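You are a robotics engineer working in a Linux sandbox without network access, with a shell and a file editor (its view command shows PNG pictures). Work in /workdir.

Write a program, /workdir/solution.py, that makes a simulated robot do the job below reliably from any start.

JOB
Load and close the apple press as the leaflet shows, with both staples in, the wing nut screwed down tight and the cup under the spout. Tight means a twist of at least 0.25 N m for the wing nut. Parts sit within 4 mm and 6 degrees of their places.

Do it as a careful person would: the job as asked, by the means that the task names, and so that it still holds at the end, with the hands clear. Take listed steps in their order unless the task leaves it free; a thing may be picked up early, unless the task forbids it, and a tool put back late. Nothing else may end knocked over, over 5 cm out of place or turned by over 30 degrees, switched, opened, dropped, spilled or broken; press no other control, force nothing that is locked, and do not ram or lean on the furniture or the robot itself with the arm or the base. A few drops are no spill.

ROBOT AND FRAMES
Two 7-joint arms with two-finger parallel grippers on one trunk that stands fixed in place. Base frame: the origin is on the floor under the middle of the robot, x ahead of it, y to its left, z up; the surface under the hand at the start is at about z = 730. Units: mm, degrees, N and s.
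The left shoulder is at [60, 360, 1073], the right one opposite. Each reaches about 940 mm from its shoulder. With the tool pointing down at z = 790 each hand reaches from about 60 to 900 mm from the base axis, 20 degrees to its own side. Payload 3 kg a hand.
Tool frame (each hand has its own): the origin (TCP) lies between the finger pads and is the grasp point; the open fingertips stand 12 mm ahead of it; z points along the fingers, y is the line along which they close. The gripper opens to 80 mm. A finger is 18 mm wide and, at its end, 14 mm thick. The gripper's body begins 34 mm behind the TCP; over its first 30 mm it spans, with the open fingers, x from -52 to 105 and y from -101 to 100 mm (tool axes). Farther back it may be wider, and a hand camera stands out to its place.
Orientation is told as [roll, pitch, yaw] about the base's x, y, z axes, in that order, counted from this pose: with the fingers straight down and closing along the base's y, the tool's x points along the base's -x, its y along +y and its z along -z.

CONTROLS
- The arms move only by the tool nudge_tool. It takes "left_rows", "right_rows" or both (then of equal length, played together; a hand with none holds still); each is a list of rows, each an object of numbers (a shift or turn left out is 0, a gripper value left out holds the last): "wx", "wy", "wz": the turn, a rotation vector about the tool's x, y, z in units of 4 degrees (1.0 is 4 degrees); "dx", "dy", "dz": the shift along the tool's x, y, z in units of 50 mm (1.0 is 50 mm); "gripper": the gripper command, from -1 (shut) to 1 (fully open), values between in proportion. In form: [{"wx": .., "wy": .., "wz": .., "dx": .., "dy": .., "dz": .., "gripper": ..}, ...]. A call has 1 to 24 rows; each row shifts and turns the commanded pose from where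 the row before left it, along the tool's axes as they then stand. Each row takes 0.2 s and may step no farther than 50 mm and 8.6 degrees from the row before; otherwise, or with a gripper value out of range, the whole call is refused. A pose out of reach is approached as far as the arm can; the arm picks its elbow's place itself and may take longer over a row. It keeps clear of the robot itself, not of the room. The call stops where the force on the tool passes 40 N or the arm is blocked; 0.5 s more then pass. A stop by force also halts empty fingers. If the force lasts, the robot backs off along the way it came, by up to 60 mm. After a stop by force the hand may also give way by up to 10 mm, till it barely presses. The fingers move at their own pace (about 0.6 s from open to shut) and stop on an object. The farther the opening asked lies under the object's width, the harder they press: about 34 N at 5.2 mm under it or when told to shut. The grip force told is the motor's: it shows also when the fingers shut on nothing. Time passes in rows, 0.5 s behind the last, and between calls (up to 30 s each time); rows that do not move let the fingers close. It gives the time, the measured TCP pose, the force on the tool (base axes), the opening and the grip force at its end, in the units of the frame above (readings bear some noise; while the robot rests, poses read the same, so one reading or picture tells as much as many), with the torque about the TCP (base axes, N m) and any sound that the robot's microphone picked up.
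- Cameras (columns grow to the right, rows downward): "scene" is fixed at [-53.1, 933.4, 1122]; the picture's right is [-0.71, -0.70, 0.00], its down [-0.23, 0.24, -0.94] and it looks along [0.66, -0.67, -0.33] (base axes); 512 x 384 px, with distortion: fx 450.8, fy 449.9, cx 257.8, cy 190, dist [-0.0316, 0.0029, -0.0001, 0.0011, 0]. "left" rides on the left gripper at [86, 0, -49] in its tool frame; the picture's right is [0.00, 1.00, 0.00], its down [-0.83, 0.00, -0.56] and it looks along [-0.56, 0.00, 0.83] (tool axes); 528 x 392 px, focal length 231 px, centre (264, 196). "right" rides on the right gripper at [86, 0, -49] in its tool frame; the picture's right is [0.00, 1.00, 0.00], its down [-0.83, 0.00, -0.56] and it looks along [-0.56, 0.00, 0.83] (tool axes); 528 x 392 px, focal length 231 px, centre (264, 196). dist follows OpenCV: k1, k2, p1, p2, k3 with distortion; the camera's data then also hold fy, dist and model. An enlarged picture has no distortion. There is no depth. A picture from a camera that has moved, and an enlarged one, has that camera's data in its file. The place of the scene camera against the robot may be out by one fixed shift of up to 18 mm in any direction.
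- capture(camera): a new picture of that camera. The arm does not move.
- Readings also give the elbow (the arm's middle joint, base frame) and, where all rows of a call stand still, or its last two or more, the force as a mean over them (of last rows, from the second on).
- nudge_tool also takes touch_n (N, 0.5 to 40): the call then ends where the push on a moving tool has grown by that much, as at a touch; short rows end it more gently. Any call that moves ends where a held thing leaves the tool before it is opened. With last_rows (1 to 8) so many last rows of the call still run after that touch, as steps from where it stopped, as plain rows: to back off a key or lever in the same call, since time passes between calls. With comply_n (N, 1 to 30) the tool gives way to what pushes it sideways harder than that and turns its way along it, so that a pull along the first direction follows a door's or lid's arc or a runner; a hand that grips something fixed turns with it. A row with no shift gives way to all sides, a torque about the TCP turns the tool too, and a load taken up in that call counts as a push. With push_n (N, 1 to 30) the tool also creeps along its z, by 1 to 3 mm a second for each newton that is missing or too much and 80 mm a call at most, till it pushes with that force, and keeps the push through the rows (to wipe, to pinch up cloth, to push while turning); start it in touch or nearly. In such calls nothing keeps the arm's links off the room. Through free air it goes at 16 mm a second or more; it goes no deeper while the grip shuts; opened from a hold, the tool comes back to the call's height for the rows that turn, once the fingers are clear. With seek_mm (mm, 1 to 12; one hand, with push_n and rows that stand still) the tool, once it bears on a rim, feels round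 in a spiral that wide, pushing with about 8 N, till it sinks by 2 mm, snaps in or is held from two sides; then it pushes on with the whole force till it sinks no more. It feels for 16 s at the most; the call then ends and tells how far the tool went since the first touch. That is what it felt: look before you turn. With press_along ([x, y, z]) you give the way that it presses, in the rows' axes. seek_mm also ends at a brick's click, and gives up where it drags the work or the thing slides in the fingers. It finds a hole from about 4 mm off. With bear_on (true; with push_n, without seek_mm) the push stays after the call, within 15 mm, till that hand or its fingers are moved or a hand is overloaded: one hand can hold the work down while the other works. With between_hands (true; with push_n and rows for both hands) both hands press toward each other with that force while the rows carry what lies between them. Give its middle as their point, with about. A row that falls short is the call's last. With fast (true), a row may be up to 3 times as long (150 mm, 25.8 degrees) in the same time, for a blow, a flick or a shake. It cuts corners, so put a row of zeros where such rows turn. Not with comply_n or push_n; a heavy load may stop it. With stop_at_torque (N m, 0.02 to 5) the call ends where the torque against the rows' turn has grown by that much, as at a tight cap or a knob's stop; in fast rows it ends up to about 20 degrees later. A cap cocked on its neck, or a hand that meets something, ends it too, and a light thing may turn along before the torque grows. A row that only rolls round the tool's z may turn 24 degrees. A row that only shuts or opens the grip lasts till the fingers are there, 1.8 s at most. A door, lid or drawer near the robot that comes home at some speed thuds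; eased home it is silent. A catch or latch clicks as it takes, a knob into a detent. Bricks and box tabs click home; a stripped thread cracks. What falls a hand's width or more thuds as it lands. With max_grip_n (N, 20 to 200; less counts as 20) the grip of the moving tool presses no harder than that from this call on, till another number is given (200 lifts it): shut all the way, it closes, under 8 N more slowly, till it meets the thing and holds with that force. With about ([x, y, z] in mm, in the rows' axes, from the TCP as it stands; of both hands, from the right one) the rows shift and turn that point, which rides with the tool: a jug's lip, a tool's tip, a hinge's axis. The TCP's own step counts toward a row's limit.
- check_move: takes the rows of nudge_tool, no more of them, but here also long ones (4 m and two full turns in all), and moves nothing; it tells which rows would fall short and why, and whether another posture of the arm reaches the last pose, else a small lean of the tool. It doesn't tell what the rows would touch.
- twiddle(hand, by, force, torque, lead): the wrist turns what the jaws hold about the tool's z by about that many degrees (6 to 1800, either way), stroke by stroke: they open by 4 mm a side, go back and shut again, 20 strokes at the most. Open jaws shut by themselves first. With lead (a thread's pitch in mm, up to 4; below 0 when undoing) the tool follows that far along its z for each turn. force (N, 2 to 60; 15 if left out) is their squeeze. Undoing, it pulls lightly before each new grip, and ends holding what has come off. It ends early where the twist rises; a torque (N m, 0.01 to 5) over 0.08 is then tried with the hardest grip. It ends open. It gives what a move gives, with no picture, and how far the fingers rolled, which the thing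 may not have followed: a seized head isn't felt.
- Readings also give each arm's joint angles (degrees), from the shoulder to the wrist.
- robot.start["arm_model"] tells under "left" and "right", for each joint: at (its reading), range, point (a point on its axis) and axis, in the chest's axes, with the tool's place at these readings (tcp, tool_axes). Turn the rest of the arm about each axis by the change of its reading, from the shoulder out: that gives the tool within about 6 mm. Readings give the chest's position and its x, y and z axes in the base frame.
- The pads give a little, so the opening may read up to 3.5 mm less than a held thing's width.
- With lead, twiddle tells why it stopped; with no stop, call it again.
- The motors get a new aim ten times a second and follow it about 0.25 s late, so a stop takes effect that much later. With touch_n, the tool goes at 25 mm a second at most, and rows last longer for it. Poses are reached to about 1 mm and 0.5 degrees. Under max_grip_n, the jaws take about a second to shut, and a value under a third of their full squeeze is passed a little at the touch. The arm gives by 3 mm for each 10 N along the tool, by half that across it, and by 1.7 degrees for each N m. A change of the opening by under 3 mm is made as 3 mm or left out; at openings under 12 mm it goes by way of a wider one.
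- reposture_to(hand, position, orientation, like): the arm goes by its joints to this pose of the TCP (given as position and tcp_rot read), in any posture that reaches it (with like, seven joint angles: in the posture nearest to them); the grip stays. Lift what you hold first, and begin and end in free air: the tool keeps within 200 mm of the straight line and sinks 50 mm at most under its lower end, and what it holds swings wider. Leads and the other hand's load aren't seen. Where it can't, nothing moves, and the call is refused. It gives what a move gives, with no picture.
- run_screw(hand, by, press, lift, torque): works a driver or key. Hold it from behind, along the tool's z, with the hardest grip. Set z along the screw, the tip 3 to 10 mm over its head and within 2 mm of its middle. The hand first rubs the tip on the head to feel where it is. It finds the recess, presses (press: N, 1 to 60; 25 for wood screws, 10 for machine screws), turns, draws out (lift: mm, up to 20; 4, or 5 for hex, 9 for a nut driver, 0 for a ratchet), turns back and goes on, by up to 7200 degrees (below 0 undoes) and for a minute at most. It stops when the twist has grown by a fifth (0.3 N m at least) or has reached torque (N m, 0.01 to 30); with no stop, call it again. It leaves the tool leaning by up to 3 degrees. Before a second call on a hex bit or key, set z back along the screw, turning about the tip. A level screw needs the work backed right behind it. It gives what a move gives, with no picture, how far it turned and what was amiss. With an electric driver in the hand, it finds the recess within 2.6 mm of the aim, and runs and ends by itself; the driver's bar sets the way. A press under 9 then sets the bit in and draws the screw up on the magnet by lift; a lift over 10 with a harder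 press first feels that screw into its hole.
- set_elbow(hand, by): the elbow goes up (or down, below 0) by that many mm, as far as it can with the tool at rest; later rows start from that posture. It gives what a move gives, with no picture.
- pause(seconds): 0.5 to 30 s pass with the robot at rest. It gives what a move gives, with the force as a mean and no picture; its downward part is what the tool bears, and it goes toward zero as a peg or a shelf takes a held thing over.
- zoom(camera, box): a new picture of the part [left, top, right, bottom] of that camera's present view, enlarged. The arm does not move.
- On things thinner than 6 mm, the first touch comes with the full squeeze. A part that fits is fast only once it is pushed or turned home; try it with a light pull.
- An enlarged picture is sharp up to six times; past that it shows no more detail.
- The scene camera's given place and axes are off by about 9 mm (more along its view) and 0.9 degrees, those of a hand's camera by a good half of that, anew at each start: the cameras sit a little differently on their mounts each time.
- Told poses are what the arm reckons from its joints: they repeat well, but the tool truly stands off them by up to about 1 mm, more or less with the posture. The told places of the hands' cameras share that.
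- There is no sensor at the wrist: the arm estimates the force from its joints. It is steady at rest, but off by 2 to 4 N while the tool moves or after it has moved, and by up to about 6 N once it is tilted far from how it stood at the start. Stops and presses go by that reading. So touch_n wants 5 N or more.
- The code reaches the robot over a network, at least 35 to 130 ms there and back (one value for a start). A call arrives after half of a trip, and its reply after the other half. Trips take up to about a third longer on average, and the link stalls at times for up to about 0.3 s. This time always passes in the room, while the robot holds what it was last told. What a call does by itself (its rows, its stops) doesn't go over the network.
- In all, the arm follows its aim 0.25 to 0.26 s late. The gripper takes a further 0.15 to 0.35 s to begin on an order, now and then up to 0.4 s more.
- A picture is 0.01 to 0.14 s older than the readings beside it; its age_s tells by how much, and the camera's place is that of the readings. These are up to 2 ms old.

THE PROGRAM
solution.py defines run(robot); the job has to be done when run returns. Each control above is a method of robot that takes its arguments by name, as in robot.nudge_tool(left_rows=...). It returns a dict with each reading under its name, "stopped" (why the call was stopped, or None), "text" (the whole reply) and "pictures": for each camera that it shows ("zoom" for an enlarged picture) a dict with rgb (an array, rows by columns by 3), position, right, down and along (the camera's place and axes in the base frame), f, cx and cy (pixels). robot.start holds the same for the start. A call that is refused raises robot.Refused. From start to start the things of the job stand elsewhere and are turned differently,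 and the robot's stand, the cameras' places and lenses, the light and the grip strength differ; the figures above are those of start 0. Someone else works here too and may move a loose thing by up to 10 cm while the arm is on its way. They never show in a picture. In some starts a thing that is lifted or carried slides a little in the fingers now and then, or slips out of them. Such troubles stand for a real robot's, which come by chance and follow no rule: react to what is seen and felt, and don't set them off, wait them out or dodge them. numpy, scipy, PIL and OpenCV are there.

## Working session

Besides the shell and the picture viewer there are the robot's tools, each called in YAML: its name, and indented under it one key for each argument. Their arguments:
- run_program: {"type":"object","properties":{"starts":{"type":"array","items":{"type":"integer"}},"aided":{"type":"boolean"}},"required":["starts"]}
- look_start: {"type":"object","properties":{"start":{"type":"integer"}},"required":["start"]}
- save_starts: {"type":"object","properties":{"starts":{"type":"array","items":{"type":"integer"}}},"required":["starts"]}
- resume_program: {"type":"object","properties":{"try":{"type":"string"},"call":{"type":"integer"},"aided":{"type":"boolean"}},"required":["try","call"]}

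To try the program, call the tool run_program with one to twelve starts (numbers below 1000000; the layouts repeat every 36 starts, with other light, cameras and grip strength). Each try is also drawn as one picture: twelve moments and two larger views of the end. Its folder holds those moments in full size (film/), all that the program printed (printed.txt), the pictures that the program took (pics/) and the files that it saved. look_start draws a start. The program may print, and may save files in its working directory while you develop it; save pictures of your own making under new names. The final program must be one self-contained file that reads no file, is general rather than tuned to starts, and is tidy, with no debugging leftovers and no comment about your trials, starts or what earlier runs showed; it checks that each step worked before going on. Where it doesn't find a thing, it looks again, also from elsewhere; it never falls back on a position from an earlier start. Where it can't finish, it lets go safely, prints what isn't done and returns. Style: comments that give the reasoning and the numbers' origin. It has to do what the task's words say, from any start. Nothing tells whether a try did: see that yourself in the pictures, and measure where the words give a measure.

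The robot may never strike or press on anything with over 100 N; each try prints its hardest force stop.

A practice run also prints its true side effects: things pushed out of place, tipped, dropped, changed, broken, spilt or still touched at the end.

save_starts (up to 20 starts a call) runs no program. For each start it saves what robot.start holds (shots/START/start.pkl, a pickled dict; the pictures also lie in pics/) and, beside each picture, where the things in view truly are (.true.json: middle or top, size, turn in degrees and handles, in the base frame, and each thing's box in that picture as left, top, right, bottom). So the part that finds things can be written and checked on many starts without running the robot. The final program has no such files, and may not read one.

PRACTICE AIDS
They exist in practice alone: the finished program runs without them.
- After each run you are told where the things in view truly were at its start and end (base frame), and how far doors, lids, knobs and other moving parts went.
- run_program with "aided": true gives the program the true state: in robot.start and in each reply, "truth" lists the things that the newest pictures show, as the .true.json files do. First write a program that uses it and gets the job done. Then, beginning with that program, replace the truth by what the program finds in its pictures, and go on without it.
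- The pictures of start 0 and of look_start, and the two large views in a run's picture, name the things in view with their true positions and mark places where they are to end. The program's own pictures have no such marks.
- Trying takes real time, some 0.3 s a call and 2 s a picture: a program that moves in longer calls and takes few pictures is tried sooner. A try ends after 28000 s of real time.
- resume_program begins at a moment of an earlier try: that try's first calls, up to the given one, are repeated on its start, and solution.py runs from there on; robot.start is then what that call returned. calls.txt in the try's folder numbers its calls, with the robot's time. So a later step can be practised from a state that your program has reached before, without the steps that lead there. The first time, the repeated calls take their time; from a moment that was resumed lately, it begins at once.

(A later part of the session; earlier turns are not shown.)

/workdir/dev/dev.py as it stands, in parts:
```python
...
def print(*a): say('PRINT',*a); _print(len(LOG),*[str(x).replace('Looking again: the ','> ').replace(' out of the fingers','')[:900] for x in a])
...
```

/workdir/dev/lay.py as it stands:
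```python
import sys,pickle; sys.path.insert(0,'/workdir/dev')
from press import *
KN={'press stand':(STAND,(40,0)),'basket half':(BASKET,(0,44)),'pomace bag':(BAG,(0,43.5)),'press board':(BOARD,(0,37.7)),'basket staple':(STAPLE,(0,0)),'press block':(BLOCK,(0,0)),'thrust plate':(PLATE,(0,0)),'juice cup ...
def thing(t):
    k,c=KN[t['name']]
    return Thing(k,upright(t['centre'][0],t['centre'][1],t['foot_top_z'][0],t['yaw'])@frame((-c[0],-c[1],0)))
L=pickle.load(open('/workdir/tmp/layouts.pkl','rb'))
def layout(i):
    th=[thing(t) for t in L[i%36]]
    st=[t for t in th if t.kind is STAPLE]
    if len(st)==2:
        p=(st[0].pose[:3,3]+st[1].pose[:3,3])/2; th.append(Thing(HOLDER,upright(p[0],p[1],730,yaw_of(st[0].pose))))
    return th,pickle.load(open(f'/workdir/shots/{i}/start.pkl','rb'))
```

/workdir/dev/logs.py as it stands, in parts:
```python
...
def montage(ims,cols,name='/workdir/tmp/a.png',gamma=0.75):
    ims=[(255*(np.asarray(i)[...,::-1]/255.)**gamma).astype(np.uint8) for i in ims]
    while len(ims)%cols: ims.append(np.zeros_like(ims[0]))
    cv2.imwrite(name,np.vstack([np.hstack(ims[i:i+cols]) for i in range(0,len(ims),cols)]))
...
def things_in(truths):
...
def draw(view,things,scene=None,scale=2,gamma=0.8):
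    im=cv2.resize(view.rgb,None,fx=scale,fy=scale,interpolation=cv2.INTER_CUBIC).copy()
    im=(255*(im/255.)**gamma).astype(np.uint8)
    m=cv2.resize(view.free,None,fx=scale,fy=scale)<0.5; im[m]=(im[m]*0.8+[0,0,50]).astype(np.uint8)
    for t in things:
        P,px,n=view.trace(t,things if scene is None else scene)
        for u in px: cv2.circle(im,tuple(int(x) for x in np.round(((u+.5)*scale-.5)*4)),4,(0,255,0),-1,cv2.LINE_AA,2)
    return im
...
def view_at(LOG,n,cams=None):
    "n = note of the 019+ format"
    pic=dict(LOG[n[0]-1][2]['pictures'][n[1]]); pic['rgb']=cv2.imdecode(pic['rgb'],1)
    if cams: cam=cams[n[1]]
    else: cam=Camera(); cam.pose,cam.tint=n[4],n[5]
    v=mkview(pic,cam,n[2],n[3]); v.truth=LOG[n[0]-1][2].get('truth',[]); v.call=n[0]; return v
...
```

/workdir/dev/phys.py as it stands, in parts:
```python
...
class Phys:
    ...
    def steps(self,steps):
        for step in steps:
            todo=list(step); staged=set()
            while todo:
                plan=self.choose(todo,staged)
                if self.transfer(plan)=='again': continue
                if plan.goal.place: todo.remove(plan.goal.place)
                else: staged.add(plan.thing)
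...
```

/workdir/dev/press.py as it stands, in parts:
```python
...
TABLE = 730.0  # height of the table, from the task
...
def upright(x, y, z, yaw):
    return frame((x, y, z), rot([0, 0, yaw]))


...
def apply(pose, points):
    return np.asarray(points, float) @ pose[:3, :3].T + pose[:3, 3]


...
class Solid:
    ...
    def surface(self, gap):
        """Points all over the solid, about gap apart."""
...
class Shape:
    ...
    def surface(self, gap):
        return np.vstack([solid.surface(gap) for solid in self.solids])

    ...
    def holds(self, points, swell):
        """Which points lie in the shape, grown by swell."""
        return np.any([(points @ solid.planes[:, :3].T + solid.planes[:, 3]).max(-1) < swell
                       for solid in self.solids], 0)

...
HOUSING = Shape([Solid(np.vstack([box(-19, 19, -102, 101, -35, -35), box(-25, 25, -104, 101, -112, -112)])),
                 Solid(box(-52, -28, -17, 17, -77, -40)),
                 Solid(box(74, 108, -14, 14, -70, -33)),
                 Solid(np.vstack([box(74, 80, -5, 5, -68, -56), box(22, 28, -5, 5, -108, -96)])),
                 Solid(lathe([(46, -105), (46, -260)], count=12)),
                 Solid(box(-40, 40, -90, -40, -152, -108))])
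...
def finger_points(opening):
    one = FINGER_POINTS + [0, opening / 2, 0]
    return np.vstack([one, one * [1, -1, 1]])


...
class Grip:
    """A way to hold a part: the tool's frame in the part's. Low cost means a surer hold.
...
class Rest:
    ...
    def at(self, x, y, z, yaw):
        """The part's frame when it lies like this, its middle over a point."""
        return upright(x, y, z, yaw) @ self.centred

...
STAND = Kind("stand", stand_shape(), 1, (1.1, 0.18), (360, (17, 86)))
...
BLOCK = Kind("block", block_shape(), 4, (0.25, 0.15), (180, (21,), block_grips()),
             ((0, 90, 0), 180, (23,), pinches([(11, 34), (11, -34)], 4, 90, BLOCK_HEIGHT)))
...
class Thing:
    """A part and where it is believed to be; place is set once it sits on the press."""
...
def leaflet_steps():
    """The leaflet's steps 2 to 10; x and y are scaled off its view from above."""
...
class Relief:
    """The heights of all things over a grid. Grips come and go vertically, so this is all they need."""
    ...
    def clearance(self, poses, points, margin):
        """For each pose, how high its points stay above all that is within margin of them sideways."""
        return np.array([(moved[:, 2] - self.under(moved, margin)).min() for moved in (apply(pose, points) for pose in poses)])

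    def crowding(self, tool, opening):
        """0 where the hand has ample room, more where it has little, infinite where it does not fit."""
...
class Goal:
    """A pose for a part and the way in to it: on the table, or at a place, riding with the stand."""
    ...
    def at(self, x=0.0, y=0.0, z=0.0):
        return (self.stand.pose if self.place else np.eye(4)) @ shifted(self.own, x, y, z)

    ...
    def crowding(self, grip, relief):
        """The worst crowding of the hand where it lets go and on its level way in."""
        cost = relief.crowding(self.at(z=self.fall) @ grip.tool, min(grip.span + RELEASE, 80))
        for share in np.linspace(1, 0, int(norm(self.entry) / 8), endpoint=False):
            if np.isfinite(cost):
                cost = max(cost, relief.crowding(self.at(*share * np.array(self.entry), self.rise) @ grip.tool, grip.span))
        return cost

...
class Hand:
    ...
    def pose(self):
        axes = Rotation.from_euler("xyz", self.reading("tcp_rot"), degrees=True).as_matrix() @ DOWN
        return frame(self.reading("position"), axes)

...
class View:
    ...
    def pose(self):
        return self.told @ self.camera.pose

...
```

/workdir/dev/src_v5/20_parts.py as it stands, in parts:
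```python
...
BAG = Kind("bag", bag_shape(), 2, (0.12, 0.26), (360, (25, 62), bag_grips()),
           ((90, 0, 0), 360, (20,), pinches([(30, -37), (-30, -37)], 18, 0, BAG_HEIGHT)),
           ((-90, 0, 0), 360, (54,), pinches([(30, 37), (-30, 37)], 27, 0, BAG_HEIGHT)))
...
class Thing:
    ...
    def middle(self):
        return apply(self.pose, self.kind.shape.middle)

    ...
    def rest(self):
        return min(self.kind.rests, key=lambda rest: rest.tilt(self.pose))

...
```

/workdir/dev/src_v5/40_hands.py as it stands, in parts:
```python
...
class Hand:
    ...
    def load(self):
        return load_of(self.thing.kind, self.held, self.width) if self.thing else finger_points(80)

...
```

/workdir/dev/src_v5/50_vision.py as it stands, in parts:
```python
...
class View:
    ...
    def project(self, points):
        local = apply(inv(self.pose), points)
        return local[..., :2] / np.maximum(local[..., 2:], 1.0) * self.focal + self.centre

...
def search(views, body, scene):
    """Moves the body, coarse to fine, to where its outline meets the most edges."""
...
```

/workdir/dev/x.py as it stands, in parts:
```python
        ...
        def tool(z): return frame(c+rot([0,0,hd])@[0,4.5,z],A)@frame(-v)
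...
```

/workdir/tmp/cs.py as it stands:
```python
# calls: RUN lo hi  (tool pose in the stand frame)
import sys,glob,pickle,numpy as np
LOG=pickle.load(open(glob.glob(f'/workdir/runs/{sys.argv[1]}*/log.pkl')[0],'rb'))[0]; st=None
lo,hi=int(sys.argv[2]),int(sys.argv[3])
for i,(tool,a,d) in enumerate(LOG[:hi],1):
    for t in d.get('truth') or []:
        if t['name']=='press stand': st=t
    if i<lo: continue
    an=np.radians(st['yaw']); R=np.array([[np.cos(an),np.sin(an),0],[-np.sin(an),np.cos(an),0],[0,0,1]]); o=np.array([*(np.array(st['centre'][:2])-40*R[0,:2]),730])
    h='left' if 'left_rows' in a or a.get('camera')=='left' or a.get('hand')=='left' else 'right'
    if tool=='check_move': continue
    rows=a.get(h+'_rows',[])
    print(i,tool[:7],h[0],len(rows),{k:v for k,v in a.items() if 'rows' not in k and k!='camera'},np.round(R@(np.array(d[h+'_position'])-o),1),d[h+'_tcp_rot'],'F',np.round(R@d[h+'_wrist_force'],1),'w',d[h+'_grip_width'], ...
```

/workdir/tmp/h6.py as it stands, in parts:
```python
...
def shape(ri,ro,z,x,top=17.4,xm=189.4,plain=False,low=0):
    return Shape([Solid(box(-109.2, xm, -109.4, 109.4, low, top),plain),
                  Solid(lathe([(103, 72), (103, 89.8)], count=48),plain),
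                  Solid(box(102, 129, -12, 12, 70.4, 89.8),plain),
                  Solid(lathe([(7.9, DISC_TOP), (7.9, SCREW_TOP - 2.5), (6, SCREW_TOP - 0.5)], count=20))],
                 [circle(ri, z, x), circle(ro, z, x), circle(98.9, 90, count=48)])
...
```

```bash
cd /workdir; export OMP_NUM_THREADS=1 OPENBLAS_NUM_THREADS=1; sed -i "s/if tool=='check_move': continue/if tool=='check_move' or h+'_position' not in d: print(i,tool); continue/" tmp/cs.py; python3 tmp/cs.py 038_start206 432 446; ls runs/038_start206/pics | sed -n 60,80p
```

```text
432 nudge_t l 4 {'touch_n': 12.0} [ 61.1 -27.4 210.9] [0.3, 19.4, -178.1] F [-0.3 -0.2  1.2] w 23.9 40.5 t 668.8 
433 capture
434 nudge_t l 2 {} [ 39.8 -28.4 211. ] [0.0, 19.8, -177.7] F [-0.3  1.8  1.8] w 23.9 40.9 t 670.3 
435 capture
436 nudge_t l 1 {} [ 41.2 -29.3 210.9] [0.0, 19.8, -177.7] F [-0.5  1.   1.8] w 23.9 41.0 t 671.6 
437 nudge_t l 1 {} [ 40.8 -28.2 211.8] [0.2, 19.3, -177.7] F [ 0.2 -0.4  2. ] w 23.9 40.7 t 672.4 
438 nudge_t l 1 {} [ 39.7 -28.6 211.8] [0.5, 20.0, -177.6] F [0.  0.6 1.3] w 23.9 40.9 t 673.1 
439 nudge_t l 6 {'touch_n': 7.0} [ 40.3 -28.3 189.1] [0.0, 19.7, -177.8] F [0.8 0.1 1.6] w 23.9 41.0 t 674.9 
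440 nudge_t l 14 {'touch_n': 7.0} [ 40.4 -27.6 183. ] [0.0, 19.8, -177.8] F [-0.   2.3  3. ] w 23.9 41.0 t 677.5 stopped in row 10 (left hand):
441 nudge_t l 1 {} [ 41.2 -28.3 182.8] [0.0, 19.8, -177.8] F [1.  1.6 2.8] w 33.8 0.0 t 678.4 
442 nudge_t l 3 {} [ 40.3 -29.  212.8] [0.0, 19.8, -177.8] F [1.  0.4 1.5] w 33.8 0.0 t 679.6 
443 capture
444 nudge_t l 1 {} [ 40.1 -28.8 242.1] [0.0, 19.7, -177.8] F [0.5 0.9 1.1] w 33.8 0.1 t 680.4 
445 capture
446 check_move
153_left.png
160_left.json
160_left.png
162_left.json
162_left.png
169_left.json
169_left.png
171_left.json
171_left.png
181_left.json
181_left.png
187_left.json
187_left.png
190_left.json
190_left.png
201_left.json
201_left.png
204_left.json
204_left.png
213_left.json
213_left.png
```

```bash
cd /workdir; export OMP_NUM_THREADS=1 OPENBLAS_NUM_THREADS=1; sed -n 128,150p dev/src/30_planning.py; cat runs/03[678]*/dev.txt | grep '== ' | grep ' place ' | awk '{$1="";print}' | sed -E 's/(left|right) //; s/cost [0-9.]+ //; s/place \[[^]]*\]//; s/ t [0-9.]+$//; s/roll 0.0 skew 0//' | grep -v -E 'cup|plate' | sort | uniq -c | sort -k3,3 -k1,1nr | cut -c1-110
```

```text
    """The heights of all things over a grid. Grips come and go vertically, so this is all they need."""

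    CELL = 2.0
    CORNER = np.array([-200.0, -1100.0])
    SHAPE = (750, 1250)

    def __init__(self, things):
        self.heights = np.full(self.SHAPE, TABLE, np.float32)
        self.grown = {}
        for thing in things:
            for solid in thing.kind.shape.solids:
                self.add(solid, thing.pose)
        self.tree = cKDTree(np.vstack([np.zeros((0, 3))] + [apply(thing.pose, thing.kind.points) for thing in things]))

    def add(self, solid, pose):
        cells = (apply(pose, solid.corners)[:, :2] - self.CORNER) / self.CELL
        low = np.clip(np.floor(cells.min(0)).astype(int), 0, self.SHAPE)
        high = np.clip(np.ceil(cells.max(0)).astype(int) + 1, 0, self.SHAPE)
        grid = np.mgrid[low[0]:high[0], low[1]:high[1]].transpose(1, 2, 0) * self.CELL + self.CORNER
        planes = solid.planes @ inv(pose)
        level = -(grid @ planes[:, :2].T + planes[:, 3]) / (planes[:, 2] + 1e-9)
        top, bottom = level[..., planes[:, 2] >= -1e-9].min(-1), level[..., planes[:, 2] < -1e-9].max(-1)
        patch = self.heights[low[0]:high[0], low[1]:high[1]]
      7  == bag rest 0 lean -15   grip [26.0, 42.0, 60.0]
      7  == bag rest 0 lean 15   grip [26.0, 42.0, 60.0]
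      7  == bag rest 0 lean 25   grip [-26.0, 42.0, 61.0]
      7  == bag rest 0 lean 25   grip [26.0, 42.0, 61.0]
      5  == bag rest 0 lean -15   grip [-26.0, 42.0, 60.0]
      5  == bag rest 0 lean 15   grip [-26.0, 42.0, 60.0]
      2  == bag rest 0 lean -25   grip [-26.0, 42.0, 61.0]
      2  == bag rest 0 lean -25   grip [26.0, 42.0, 61.0]
      2  == bag rest 0 lean 35   grip [-26.0, 42.0, 62.0]
      2  == bag rest 0 lean 35   grip [26.0, 42.0, 62.0]
      1  == bag rest 1 lean 0 roll 0 skew 0 MEET z142 lean -25  grip [30.0, 45.0, 37.0]
      8  == basket half rest 0 lean 52   grip [0.0, 79.0, 87.0]
      7  == basket half rest 0 lean 45   grip [0.0, 79.0, 88.0]
      4  == basket half rest 0 lean 45   grip [22.0, 76.0, 88.0]
      4  == basket half rest 0 lean 45   grip [42.0, 67.0, 88.0]
      4  == basket half rest 0 lean 52   grip [42.0, 67.0, 87.0]
      3  == basket half rest 0 lean 45   grip [-22.0, 76.0, 88.0]
      2  == basket half rest 0 lean 45   grip [0.0, 79.0, 94.0]
      2  == basket half rest 0 lean 45   grip [22.0, 76.0, 94.0]
      2  == basket half rest 0 lean 45   grip [59.0, 53.0, 88.0]
      2  == basket half rest 0 lean 52   grip [-42.0, 67.0, 87.0]
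      2  == basket half rest 0 lean 52   grip [22.0, 76.0, 87.0]
      1  == basket half rest 0 lean 45   grip [-42.0, 67.0, 88.0]
      1  == basket half rest 0 lean 45   grip [42.0, 67.0, 94.0]
      1  == basket half rest 0 lean 45   grip [59.0, 53.0, 94.0]
      1  == basket half rest 0 lean 52   grip [-22.0, 76.0, 87.0]
      1  == basket half rest 0 lean 52   grip [-22.0, 76.0, 94.0]
     22  == block rest 0 lean 20   grip [0.0, -26.0, 17.0]
     18  == block rest 0 lean 20   grip [0.0, 26.0, 17.0]
     17  == block rest 0 lean -20   grip [0.0, -26.0, 17.0]
     12  == block rest 0 lean 45   grip [0.0, -14.0, 18.0]
      9  == block rest 0 lean -20   grip [0.0, 26.0, 17.0]
      9  == block rest 0 lean 35   grip [0.0, -14.0, 18.0]
      5  == block rest 0 lean 45   grip [0.0, 14.0, 18.0]
      2  == block rest 0 lean 35   grip [0.0, -26.0, 18.0]
      2  == block rest 0 lean 45   grip [0.0, 26.0, 18.0]
      1  == block rest 1 lean 0 roll 0 skew 0 MEET z267 lean 20  grip [-4.0, 34.0, 11.0]
     42  == board rest 0 lean 0   grip [0.0, 41.0, 26.0]
      6  == board rest 0 lean 20   grip [0.0, 41.0, 28.0]
      2  == board rest 0 lean 35   grip [0.0, 41.0, 29.0]
      1  == board rest 0 lean 35   grip [10.0, 41.0, 29.0]
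     20  == staple rest 0 lean 0   grip [2.0, 0.0, 53.0]
     10  == staple rest 0 lean 0   grip [-2.0, 0.0, 53.0]
      8  == staple rest 0 lean 20   grip [-2.0, 0.0, 55.0]
      4  == staple rest 0 lean 20   grip [2.0, 0.0, 55.0]
      2  == staple rest 0 lean 20   grip [0.0, 0.0, 60.0]
     21  == wing nut rest 0 lean 0 roll 0 skew 0  grip [0.0, 0.0, 21.0]
      2  == wing nut rest 0 lean 0 roll 0 skew 0  grip [0.0, 0.0, 30.0]
      1  == wing nut rest 1 lean -20 roll 0 skew 0 MEET z152 lean 0  grip [-50.0, 3.0, 18.0]
      1  == wing nut rest 1 lean -20 roll 0 skew 0 MEET z154 lean 0  grip [50.0, 3.0, 18.0]
      1  == wing nut rest 1 lean 20 roll 0 skew 0 MEET z266 lean 0  grip [-50.0, 3.0, 18.0]
      1  == wing nut rest 2 lean 40 roll 0 skew 0 MEET z259 lean 0  grip [33.0, -0.0, 13.0]
```

```bash
cd /workdir; export OMP_NUM_THREADS=1 OPENBLAS_NUM_THREADS=1; cat > tmp/g9.py <<'EOF'
import sys; sys.path.insert(0,'dev')
from press import *
st=Thing(STAND,upright(500,0,TABLE,0)); steps=leaflet_steps()
def gap(things,pts):
    P=np.vstack([apply(t.pose,t.kind.shape.surface(1.5)) for t in things]); d=cKDTree(P).query(pts)[0].min()
    if any(t.kind.shape.holds(apply(inv(t.pose),pts),0).any() for t in things): d=-1
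    return d
for name,k in (('lower',4),('upper',5)):
    things=[st]+[Thing(p.kind,st.pose@p.pose) for s in steps[:k] for p in s]+[Thing(BLOCK,st.pose@steps[k][1].pose)]
    goal=Goal(steps[k][0].pose,steps[k][0],st); rel=Relief(things)
    P=cKDTree(np.vstack([apply(t.pose,t.kind.shape.surface(1.5)) for t in things if t is not st]+[apply(st.pose,STAND.shape.solids[3].surface(1.5))]))
    under=cKDTree(np.vstack([apply(t.pose,t.kind.shape.surface(1.5)) for t in things if t is not st]+[apply(st.pose,STAND.shape.solids[3].surface(1.5))]))
    for y in (14,17,20,23,26,30):
        s=''
        for heading,lean in ((90,20),(90,28),(90,35),(90,45),(-90,-20),(-90,-28),(-90,-35)):
            g=Grip(0,y,3,heading,lean,24); tool=goal.at()@g.tool
            f=apply(tool,finger_points(34)); hp=apply(tool,HOUSING.surface(3))
            fm=max([m for m in (0,2,4,6,8) if rel.clearance([tool],finger_points(34),m)[0]>=0.5],default=-1)
            s+=f" | {lean:3d}: f{fm:2d} h{P.query(hp)[0].min():4.1f} c{goal.crowding(g,rel):3.1f}"
        print(name,y,s)
EOF
python3 tmp/g9.py
```

```text
lower 14  |  20: f 0 h 0.5 cinf |  28: f 0 h 5.8 c0.4 |  35: f 0 h10.7 c0.4 |  45: f 0 h 9.9 c0.0 | -20: f 0 h 0.9 c1.4 | -28: f 0 h 6.7 c0.4 | -35: f 0 h11.7 c0.0
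lower 17  |  20: f 0 h 3.3 c1.4 |  28: f 0 h 8.8 c0.4 |  35: f 0 h13.7 c0.0 |  45: f 0 h11.4 c0.0 | -20: f 0 h 3.9 c1.4 | -28: f 0 h 9.7 c0.4 | -35: f 0 h14.5 c0.0
lower 20  |  20: f 2 h 6.3 c0.4 |  28: f 2 h11.8 c0.0 |  35: f 2 h16.7 c0.0 |  45: f 2 h12.3 c0.0 | -20: f 2 h 6.9 c0.4 | -28: f 2 h12.7 c0.0 | -35: f 2 h15.1 c0.0
lower 23  |  20: f 4 h 9.3 c0.4 |  28: f 4 h14.8 c0.0 |  35: f 2 h17.8 c0.0 |  45: f 2 h13.8 c0.0 | -20: f 2 h 9.9 c0.4 | -28: f 2 h15.1 c0.0 | -35: f 2 h15.5 c0.0
lower 26  |  20: f 0 h12.3 c1.0 |  28: f 2 h17.8 c0.0 |  35: f 0 h18.9 c1.0 |  45: f 0 h15.7 c1.0 | -20: f 0 h12.8 c1.0 | -28: f 0 h15.2 c1.0 | -35: f 0 h16.0 c1.0
lower 30  |  20: f-1 h16.3 cinf |  28: f-1 h21.8 cinf |  35: f-1 h20.9 cinf |  45: f-1 h18.6 cinf | -20: f-1 h15.1 cinf | -28: f-1 h15.5 cinf | -35: f-1 h17.4 cinf
upper 14  |  20: f-1 h 0.5 cinf |  28: f-1 h 5.8 cinf |  35: f-1 h10.6 cinf |  45: f-1 h 9.9 cinf | -20: f-1 h 1.6 cinf | -28: f-1 h 7.0 cinf | -35: f-1 h 8.6 cinf
upper 17  |  20: f-1 h 3.2 cinf |  28: f-1 h 8.8 cinf |  35: f-1 h13.6 cinf |  45: f-1 h11.4 cinf | -20: f-1 h 4.1 cinf | -28: f-1 h 9.9 cinf | -35: f-1 h10.1 cinf
upper 20  |  20: f 0 h 6.2 c1.4 |  28: f-1 h11.8 cinf |  35: f-1 h16.6 cinf |  45: f-1 h12.3 cinf | -20: f 0 h 7.0 c1.4 | -28: f-1 h12.8 cinf | -35: f-1 h11.5 cinf
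upper 23  |  20: f 2 h 9.2 c0.4 |  28: f 2 h14.8 c0.0 |  35: f 0 h17.8 c1.0 |  45: f 0 h13.8 c1.0 | -20: f 2 h 9.9 c0.4 | -28: f 2 h14.8 c0.0 | -35: f 0 h13.1 c1.0
upper 26  |  20: f 6 h12.2 c0.0 |  28: f 4 h17.8 c0.0 |  35: f 4 h18.9 c0.0 |  45: f 4 h15.7 c0.0 | -20: f 6 h11.3 c0.0 | -28: f 4 h16.0 c0.0 | -35: f 4 h14.7 c0.0
upper 30  |  20: f 8 h16.2 c0.0 |  28: f 8 h21.8 c0.0 |  35: f 8 h20.9 c0.0 |  45: f 8 h17.6 c0.0 | -20: f 8 h12.4 c0.0 | -28: f 8 h17.7 c0.0 | -35: f 8 h17.3 c0.0
```

```bash
cd /workdir; export OMP_NUM_THREADS=1 OPENBLAS_NUM_THREADS=1; cat > tmp/st.py <<'EOF'
import sys,glob,re,numpy as np,collections
L=collections.defaultdict(list); M=collections.defaultdict(list); H=collections.defaultdict(list); S=collections.defaultdict(list); E=collections.defaultdict(list)
for pat in sys.argv[1:]:
  for f in sorted(glob.glob(f'/workdir/runs/{pat}*/dev.txt')):
    kind=None; low=False; held=st=None
    for l in open(f):
        m=re.match(r'\d+ == (.*?) rest.* (place|TABLE|MEET|DRAG)',l)
        if m: kind=m[1] if m[2]=='place' else None; low=False; held=st=None; first=True
        if not kind: continue
        e=re.search(r'err \[(.*?)\] (\S+)',l); e=e and np.array(eval(e[1]))
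        if ' held ' in l and e is not None: held=e
        if 'loc stand' in l and e is not None: st=e
        m=re.search(r'lower True \[(.*?)\]',l)
        if m:
            L[kind].append(np.hypot(*eval(m[1])[:2])); low=True
            if held is not None and st is not None: H[kind].append(np.hypot(*(held-st)[:2]))
        if low and 'loc '+kind in l and e is not None and first and st is not None: E[kind].append(np.hypot(*(e-st)[:2])); first=False
        m=re.search(r'misfit '+kind+r' (\S+)',l)
        if m and low: M[kind].append(float(m[1])); low=False
q=lambda v: f"n{len(v):3d} {np.sqrt(np.mean(np.square(v))):.2f} p90 {np.percentile(v,90):.1f} max {max(v):.1f}" if v else ' '*27
for k in L: print(f'{k:13s} lower',q(L[k]),'| held-stand',q(H[k]),'| after-stand',q(E[k]),'| misfit',q(M[k]))
EOF
python3 tmp/st.py 036 037 038
```

```text
bag           lower n 44 0.65 p90 0.9 max 1.5 | held-stand n 44 1.39 p90 1.8 max 2.3 | after-stand n 44 0.96 p90 1.5 max 2.0 | misfit n 44 0.43 p90 0.6 max 0.9
basket half   lower n 45 0.73 p90 1.2 max 1.4 | held-stand n 45 0.93 p90 1.3 max 3.1 | after-stand n 45 0.79 p90 1.2 max 1.4 | misfit n 45 0.49 p90 0.7 max 1.2
staple        lower n 44 0.47 p90 0.8 max 1.0 | held-stand n 44 0.76 p90 1.2 max 1.6 | after-stand n 44 0.76 p90 1.0 max 1.4 | misfit n 44 0.31 p90 0.4 max 0.8
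board         lower n 44 0.56 p90 0.8 max 1.1 | held-stand n 44 0.98 p90 1.4 max 1.9 | after-stand n 44 0.75 p90 1.2 max 2.0 | misfit n 44 0.31 p90 0.5 max 0.7
block         lower n 88 0.53 p90 0.8 max 1.3 | held-stand n 88 0.98 p90 1.5 max 3.2 | after-stand n 88 0.98 p90 1.4 max 2.3 | misfit n 88 0.30 p90 0.4 max 0.7
thrust plate  lower n 22 0.40 p90 0.5 max 0.6 | held-stand n 22 0.93 p90 1.2 max 1.7 | after-stand n 22 0.78 p90 1.3 max 1.7 | misfit n 22 0.28 p90 0.4 max 0.5
wing nut      lower n 22 0.83 p90 1.2 max 1.4 | held-stand n 22 1.24 p90 1.9 max 2.1 | after-stand n 22 1.23 p90 1.7 max 2.7 | misfit                            
cup           lower n 23 0.70 p90 1.1 max 1.3 | held-stand n 23 2.05 p90 3.3 max 3.7 | after-stand n 23 1.32 p90 2.1 max 2.6 | misfit n 23 0.52 p90 0.9 max 1.4
```

```bash
cd /workdir; export OMP_NUM_THREADS=1 OPENBLAS_NUM_THREADS=1; cat > tmp/st2.py <<'EOF'
# held error and stand error at the last look before lowering, in the frame (towards camera, sideways, z) and in the part's
import sys,glob,re,pickle,numpy as np,collections
sys.path.insert(0,'dev')
R=collections.defaultdict(list)
for pat in sys.argv[1:]:
  for f in sorted(glob.glob(f'/workdir/runs/{pat}*/dev.txt')):
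    NOTES={n[0]:n for n in pickle.load(open(f.replace('dev.txt','log.pkl'),'rb'))[1]}
    kind=None
    for l in open(f):
        m=re.match(r'\d+ == (.*?) rest.* lean (\S+) .* (place|TABLE|MEET|DRAG).*grip (\[.*\])',l)
        if m: kind=m[1] if m[3]=='place' else None; held=st=None; lean=float(m[2]); grip=eval(m[4]); low=False; aft=None; st2=None
        if not kind: continue
        e=re.search(r'err \[(.*?)\] (\S+)',l); y=e and float(e[2]); e=e and np.array(eval(e[1]))
        if ' held ' in l and e is not None and not low: held=e; call=int(l.split()[0]); hy=y
        if 'loc stand' in l and e is not None:
            if low: st2=e
            else: st=e
        if 'lower True' in l: low=True
        if low and 'loc '+kind in l and e is not None and held is not None and st2 is not None:
            n=NOTES[call]; x=n[2][:2,0]/np.linalg.norm(n[2][:2,0]); A=np.array([[x[0],x[1],0],[-x[1],x[0],0],[0,0,1]])
            R[kind].append((lean,grip[0],*(A@held),*(A@st)[:2],*(A@e)[:2],*(A@st2)[:2],hy)); kind=None
np.set_printoptions(precision=1,suppress=True,linewidth=150)
print('lean gripx | held toward,side,z | stand | after | stand after | yaw')
for k,v in R.items():
    v=np.array(v); print(k,len(v),'mean',v.mean(0)[2:],'sd',v.std(0)[2:])
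    if k=='bag':
        for lean in sorted(set(v[:,0])): print('    ',lean,(v[:,0]==lean).sum(),v[v[:,0]==lean].mean(0)[2:],v[v[:,0]==lean].std(0)[2:])
EOF
python3 tmp/st2.py 036 037 038
```

```text
lean gripx | held toward,side,z | stand | after | stand after | yaw
bag 44 mean [-0.9  0.   0.7 -0.1 -0.1 -0.4  0.  -0.  -0.1 -4. ] sd [ 0.8  0.9  0.5  0.7  0.7  0.7  0.8  0.7  0.7 26.8]
     -25.0 4 [-1.   0.   1.  -0.1  0.2 -0.5  0.4 -0.1  0.1  0.1] [0.9 1.  0.3 1.  0.4 0.4 0.8 0.9 0.4 1. ]
     -15.0 12 [-0.5  0.3  0.6  0.3 -0.1 -0.2  0.3  0.2 -0.1 -0.1] [0.3 0.8 0.4 0.5 0.7 0.5 0.9 0.5 0.6 0.6]
     0.0 1 [   0.4   -1.3    0.9    0.9   -2.4    0.8   -1.5    1.    -2.1 -179.5] [0. 0. 0. 0. 0. 0. 0. 0. 0. 0.]
     15.0 11 [-0.9 -0.1  0.6 -0.1  0.1 -0.1  0.  -0.1  0.1  0.3] [0.6 1.  0.5 0.3 0.6 0.5 0.8 0.3 0.6 0.5]
     25.0 13 [-1.4 -0.   0.7 -0.2  0.  -0.8 -0.1 -0.1  0.1  0.2] [0.9 0.6 0.5 0.8 0.7 0.7 0.5 0.7 0.7 0.3]
     35.0 3 [-1.2  0.1  0.6 -0.8 -0.5 -1.1 -0.1 -0.7 -0.6  0. ] [0.6 0.9 0.4 0.4 0.3 0.2 0.4 0.3 0.4 0.4]
basket half 45 mean [-0.9  0.   0.1 -0.7 -0.1 -0.8  0.1 -0.7 -0.   0.1] sd [0.6 0.6 1.  0.5 0.6 0.5 0.6 0.5 0.6 0.3]
staple 44 mean [-0.5 -0.  -0.1 -0.3  0.  -0.4 -0.  -0.2  0.  -0. ] sd [0.6 0.6 0.4 0.6 0.6 0.7 0.5 0.5 0.6 0.4]
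board 44 mean [-0.7  0.1 -0.6 -0.1  0.1 -0.3  0.1 -0.1  0.1 -0. ] sd [0.8 0.6 0.4 0.8 0.7 0.9 0.8 0.9 0.7 0.3]
block 88 mean [-0.5  0.  -0.3 -0.2 -0.1 -0.4 -0.1 -0.2 -0.1 -0. ] sd [0.7 0.6 0.7 0.8 0.7 0.8 0.7 0.8 0.7 0.4]
thrust plate 22 mean [-0.3 -0.2 -0.2  0.2 -0.   0.4 -0.2  0.2 -0.   0. ] sd [0.7 0.8 0.4 0.6 1.  0.7 0.9 0.6 0.9 0. ]
cup 23 mean [ 0.1  0.1  0.1 -1.2  0.2  0.   0.  -0.7  0.1  0. ] sd [1.  0.5 0.5 1.2 0.7 0.8 0.6 0.8 0.8 0. ]
```

```bash
cd /workdir; cat tmp/h3.py; sed -n 60,130p dev/src/10_geometry.py | grep -n -A12 "def segment"; grep -n -A10 "def segment" dev/src/10_geometry.py
```

```text
import sys; sys.path.insert(0,'/workdir/dev')
from logs import *
ims=[]
for a in sys.argv[1:]:
    run,c=a.split(':'); c=int(c)
    LOG,NOTES,model,MARKS=load(run); k=[i for i,n in enumerate(NOTES) if n[0]==c][0]
    v=view_at(LOG,NOTES[k]); sc=scene_at(NOTES[k]); nx=scene_at(NOTES[k+1])
    th=things_in([v.truth]); th=[t for t in th if norm(t.middle()-v.tool[:3,3])<300]
    held=min(sc,key=lambda t:norm(t.middle()-v.tool[:3,3]))
    show=[t for t in sc if t.kind is STAND or t.place]+[held]
    raw=cv2.resize(v.rgb,None,fx=1.5,fy=1.5,interpolation=cv2.INTER_CUBIC)
    ims+= [label(raw,a),cv2.resize(draw(v,show,scale=3,gamma=1),raw.shape[1::-1],interpolation=cv2.INTER_AREA)]
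montage(ims,2,gamma=0.85)
62:def segment(radius, chord, z, count=19):
63-    """The outline of the part of a disc that lies beyond y = chord."""
64-    first = np.degrees(np.arcsin(chord / radius))
65-    return arc(radius, z, first, 180 - first, count)
66-
67-
68-class Solid:
69-    """The convex hull of some points; a plain one hides things but shows no edges."""
70-
71-    def __init__(self, points, plain=False):
121:def segment(radius, chord, z, count=19):
122-    """The outline of the part of a disc that lies beyond y = chord."""
123-    first = np.degrees(np.arcsin(chord / radius))
124-    return arc(radius, z, first, 180 - first, count)
125-
126-
127-class Solid:
128-    """The convex hull of some points; a plain one hides things but shows no edges."""
129-
130-    def __init__(self, points, plain=False):
131-        hull = ConvexHull(points)
```

```bash
cd /workdir; export OMP_NUM_THREADS=1 OPENBLAS_NUM_THREADS=1; cat dev/logs.py | head -70; grep -n "bag" runs/038_start203/dev.txt | head -24 | cut -c1-150
```

```text
import sys,pickle,glob; sys.path.insert(0,'/workdir/dev')
from lay import *
def load(run):
    return pickle.load(open(glob.glob(f'/workdir/runs/{run}/log.pkl')[0] if glob.glob(f'/workdir/runs/{run}/log.pkl') else glob.glob(f'/workdir/runs/{run}*/log.pkl')[0],'rb'))
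def montage(ims,cols,name='/workdir/tmp/a.png',gamma=0.75):
    ims=[(255*(np.asarray(i)[...,::-1]/255.)**gamma).astype(np.uint8) for i in ims]
    while len(ims)%cols: ims.append(np.zeros_like(ims[0]))
    cv2.imwrite(name,np.vstack([np.hstack(ims[i:i+cols]) for i in range(0,len(ims),cols)]))
def label(im,t):
    im=np.ascontiguousarray(im).copy(); cv2.putText(im,str(t),(3,14),0,0.5,(255,255,0),1); return im
def things_in(truths):
    th=[]
    for tr in truths:
        for t in tr:
            if t['name'] in KN:
                x=thing(t)
                if not any(y.kind is x.kind and norm(y.middle()-x.middle())<15 for y in th): th.append(x)
    st=[t for t in th if t.kind is STAPLE]
    if len(st)==2:
        p=(st[0].pose[:3,3]+st[1].pose[:3,3])/2; th.append(Thing(HOLDER,upright(p[0],p[1],730,yaw_of(st[0].pose))))
    return th
def survey(LOG,notes):
    ns=[n for n in notes if n[1]=='survey']
    return [(n[2],LOG[n[0]-1][2]['pictures'][n[2]],n[6],n[7]) for n in ns],things_in([LOG[n[0]-1][2]['truth'] for n in ns])
def draw(view,things,scene=None,scale=2,gamma=0.8):
    im=cv2.resize(view.rgb,None,fx=scale,fy=scale,interpolation=cv2.INTER_CUBIC).copy()
    im=(255*(im/255.)**gamma).astype(np.uint8)
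    m=cv2.resize(view.free,None,fx=scale,fy=scale)<0.5; im[m]=(im[m]*0.8+[0,0,50]).astype(np.uint8)
    for t in things:
        P,px,n=view.trace(t,things if scene is None else scene)
        for u in px: cv2.circle(im,tuple(int(x) for x in np.round(((u+.5)*scale-.5)*4)),4,(0,255,0),-1,cv2.LINE_AA,2)
    return im
def mkview(pic,cam,tool,w):
    v=View(pic,cam,tool,w); v.rgb=pic['rgb']; return v
def f1(v,n=1): return np.round(np.array(v,float),n).tolist()
def six(T): return np.r_[T[:3,3],rotvec(T[:3,:3])]
RUNS=['018_start%d'%s for s in (40,41,42,43,44,45,47,48)]
def shots(LOG,notes,cams,tags=None,kinds=None):
    holder=[t for t in survey(LOG,notes)[1] if t.kind is HOLDER]
    for n in notes:
        if (tags is None or n[1] in tags) and (kinds is None or n[3] in kinds):
            r=LOG[n[0]-1][2]; th=[]
            for t in r['truth']:
                if t['name'] in KN:
                    x=thing(t); x.tilt=t['tilt']; x.truth=t; th.append(x)
            for h in holder: h.tilt=0
            yield n,mkview(r['pictures'][n[2]],cams[n[2]],n[6],n[7]),th+holder
def refcams(run):
    d=pickle.load(open('/workdir/tmp/refcams.pkl','rb'))[run]; cams={h:Camera() for h in HANDS}
    for h in HANDS: cams[h].pose=d[h]
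    return cams
KINDS={k.name:k for k in (STAND,LEAFLET,HOLDER,BAG,BASKET,STAPLE,BOARD,BLOCK,PLATE,NUT,CUP)}
def view_at(LOG,n,cams=None):
    "n = note of the 019+ format"
    pic=dict(LOG[n[0]-1][2]['pictures'][n[1]]); pic['rgb']=cv2.imdecode(pic['rgb'],1)
    if cams: cam=cams[n[1]]
    else: cam=Camera(); cam.pose,cam.tint=n[4],n[5]
    v=mkview(pic,cam,n[2],n[3]); v.truth=LOG[n[0]-1][2].get('truth',[]); v.call=n[0]; return v
def scene_at(n):
    th=[]
    for name,pose,placed in n[6]:
        t=Thing(KINDS[name],pose.copy()); t.place=placed or None; th.append(t)
    return th
def cams_at(NOTES,call=1e9):
    cams={}
    for n in NOTES:
        if n[5] is not None and (n[0]<=call or n[1] not in cams): c=cams[n[1]]=Camera(); c.pose,c.tint=n[4].copy(),n[5]
    return cams
def terr(th,truth):
    c=[t for t in truth if t['name'] in KN and KN[t['name']][0] is th.kind]
3:46 == bag rest 0 left lean 25 roll 0.0 skew 0 cost 1.8 place [766.0, 684.0, 767.0] grip [26.0, 42.0, 61.0] t 75.0
4:51      loc bag 0.94 176 by [-1.0, -1.2, 0.0] 0.7 err [0.8, -0.5, 0.0] 0.1 tilt 0.0/0
6:57      loc bag 0.73 248 by [0.0, -0.5, 0.0] 0.1 err [0.8, -1.0, 0.0] 0.2 tilt 0.0/0
8:60      held bag 0.92 205 by [0.3, -0.7, 0.5] 0.4 err [1.2, -1.4, 0.0] 0.3 tilt 0.6/0
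9:66      held bag 0.87 204 by [0.7, -1.0, 0.3] 0.5 err [1.7, -0.0, 0.7] 0.5 tilt 0.5/0
11:68      held bag 0.91 203 by [0.0, 0.3, -0.1] 0.1 err [1.6, 0.3, 0.4] 0.7 tilt 0.3/1
15:76      loc bag 0.9 389 by [-1.6, -1.5, -0.0] 0.5 err [1.7, -0.2, -0.0] -0.0 tilt 0.0/0
16:76      loc bag 0.96 387 by [-0.3, 1.5, -0.2] 3.8 err [1.4, 1.3, -0.2] 0.4 tilt 3.7/0
17:76      misfit bag 0.86
18:76      loc bag 0.9 389 by [-0.0, -0.0, 0.0] 0.0 err [1.7, -0.2, -0.0] -0.0 tilt 0.0/0
19:76      loc bag 0.96 387 by [-0.3, 1.5, -0.2] 3.8 err [1.4, 1.3, -0.2] 0.4 tilt 3.7/0
20:76      misfit bag 0.86
21:76 == bag rest 0 left lean 0 roll 0 skew 0 cost 4.5 TABLE [705.0, 371.0, 767.0] grip [0.0, 44.0, 66.0] t 144.2
23:86      loc bag 0.82 160 by [-0.1, -0.4, 0.0] 0.1 err [0.9, -1.1, 0.0] -0.8 tilt 0.0/0
25:92      loc bag 0.7 213 by [0.5, 0.1, 0.0] 0.4 err [1.5, -1.0, 0.0] -0.4 tilt 0.0/0
28:112      loc bag 0.81 348 by [-0.4, 0.9, 0.0] 0.5 err [0.3, -0.3, 0.0] 0.5 tilt 0.0/0
29:112 == bag rest 0 right lean 25 roll 0.0 skew 0 cost 1.7 place [396.0, 51.0, 767.0] grip [26.0, 42.0, 61.0] t 199.0
30:121      loc bag 0.93 180 by [-0.3, 0.8, 0.0] 0.1 err [-0.0, 0.5, 0.0] 0.3 tilt 0.0/0
32:127      loc bag 0.68 229 by [0.0, 0.1, 0.0] 0.1 err [0.0, 0.6, 0.0] 0.5 tilt 0.0/0
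34:130      held bag 0.83 185 by [-0.1, 0.4, 0.7] 0.3 err [-0.5, 0.8, 0.6] 0.3 tilt 0.4/0
35:137      held bag 0.83 184 by [0.2, -0.8, 0.2] 0.3 err [0.1, -1.5, 1.2] -0.2 tilt 0.3/0
37:139      held bag 0.85 185 by [0.3, -0.3, 0.5] 0.4 err [-0.0, -1.6, 1.4] 0.3 tilt 0.4/1
41:149      loc bag 0.76 401 by [1.0, 1.1, -0.0] 0.4 err [1.1, -1.0, -0.0] -0.3 tilt 0.0/0
42:149      loc bag 0.93 400 by [0.0, -1.9, 1.0] 3.8 err [1.1, -2.9, 1.0] -0.3 tilt 3.8/0
```

```bash
cd /workdir; export OMP_NUM_THREADS=1 OPENBLAS_NUM_THREADS=1; cat dev/shapefit.py | head -60; cat > tmp/b1.py <<'EOF'
import sys; sys.path.insert(0,'/workdir/dev')
from logs import *
LOG,NOTES,model,MARKS=load('038_start203'); ims=[]
for c in (68,74,76,149):
    k=[i for i,n in enumerate(NOTES) if n[0]==c][0]; v=view_at(LOG,NOTES[k]); th=[t for t in things_in([v.truth]) if t.kind is BAG and norm(t.middle()-v.tool[:3,3])<150]
    im=draw(v,th,scale=4,gamma=1); u=v.project(th[0].middle())*4; x,y=int(np.clip(u[0]-400,0,2112-800)),int(np.clip(u[1]-330,0,1568-700)); ims.append(im[y:y+700,x:x+800])
montage(ims,2,gamma=1.3)
EOF
python3 tmp/b1.py
```

```text
import sys,time; sys.path.insert(0,'/workdir/dev')
from logs import *
from scipy.spatial import cKDTree
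class K:  # light kind
    def __init__(s,shape): s.shape=shape
def shapefit(make,d,free,obs,reaches=(3,2,1.5,1,1),poses=None,prior=3.0,verbose=True):
    """obs: list of (view, pose, scene). poses: spread for per-observation pose freedom or None. reach in mm"""
    d=dict(d); d0=dict(d); obs=[list(o) for o in obs]; bodies={}
    for reach in reaches:
        sh=make(d); kind=K(sh); V0=sh.edges[:,:2].reshape(-1,3)
        moved={}
        for k in free:
            V=make({**d,k:d[k]+.01}).edges[:,:2].reshape(-1,3); moved[k]=(V[cKDTree(V).query(V0)[1]]-V0).reshape(-1,2,3)/.01
        H=np.diag([1/prior**2]*len(free)); g=np.array([(d0[k]-d[k])/prior**2 for k in free]); res=[]; sup=[]
        A,B=sh.edges[:,0],sh.edges[:,1]; L2=((B-A)**2).sum(1)
        for i,o in enumerate(obs):
            v,T,scene=o; t=Thing(kind,T); mm=norm(t.middle()-v.pose[:3,3])/v.focal; re=max(1.5,reach/mm)
            if poses is not None:
                b=Body([t],poses); b.moved=bodies.get(i,np.zeros(6)); refine([v],[b],scene,(re,)); bodies[i]=b.moved; o[1]=T=t.pose
            P,px,nr=v.trace(t,scene)
            if len(P)<10: continue
            Q=apply(inv(T),P); lam=np.clip(((Q[:,None]-A)*(B-A)).sum(2)/L2,0,1); e=norm(A+lam[...,None]*(B-A)-Q[:,None],axis=2).argmin(1); lam=lam[np.arange(len(e)),e][:,None]
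            Rr=np.einsum('nki,ni->nk',v.rates(P,T),nr)
            J=np.array([(((1-lam)*moved[k][e,0]+lam*moved[k][e,1])*Rr[:,:3]).sum(1) for k in free]).T
            off,w=v.edges(px,nr,re); sup.append((w*np.exp(-(off/1.5)**2)).mean()); res.append(off[w>.5]*mm); w=w/(1+(1.5*off/re)**2)**2/4
            if poses is not None:
                Jp=np.einsum('nki,ni->nk',v.rates(P,b.pivot),nr)*b.spread; Hp=Jp.T@(Jp*w[:,None])+np.eye(6); C=J.T@(Jp*w[:,None]); H-=C@np.linalg.solve(Hp,C.T); g-=C@np.linalg.solve(Hp,Jp.T@(w*off)-b.moved)
            H+=J.T@(J*w[:,None]); g+=J.T@(w*off)
        x=np.linalg.solve(H,g)
        for k,dx in zip(free,x): d[k]+=np.clip(1.3*dx,-2,2)
    if verbose: print({k:round(float(d[k]),2) for k in free},'sd',f1(np.sqrt(np.diag(inv(H))),2),'res',round(float(np.median(np.abs(np.concatenate(res)))),3),'support',round(float(np.mean(sup)),2),len(sup))
    return d,obs
```

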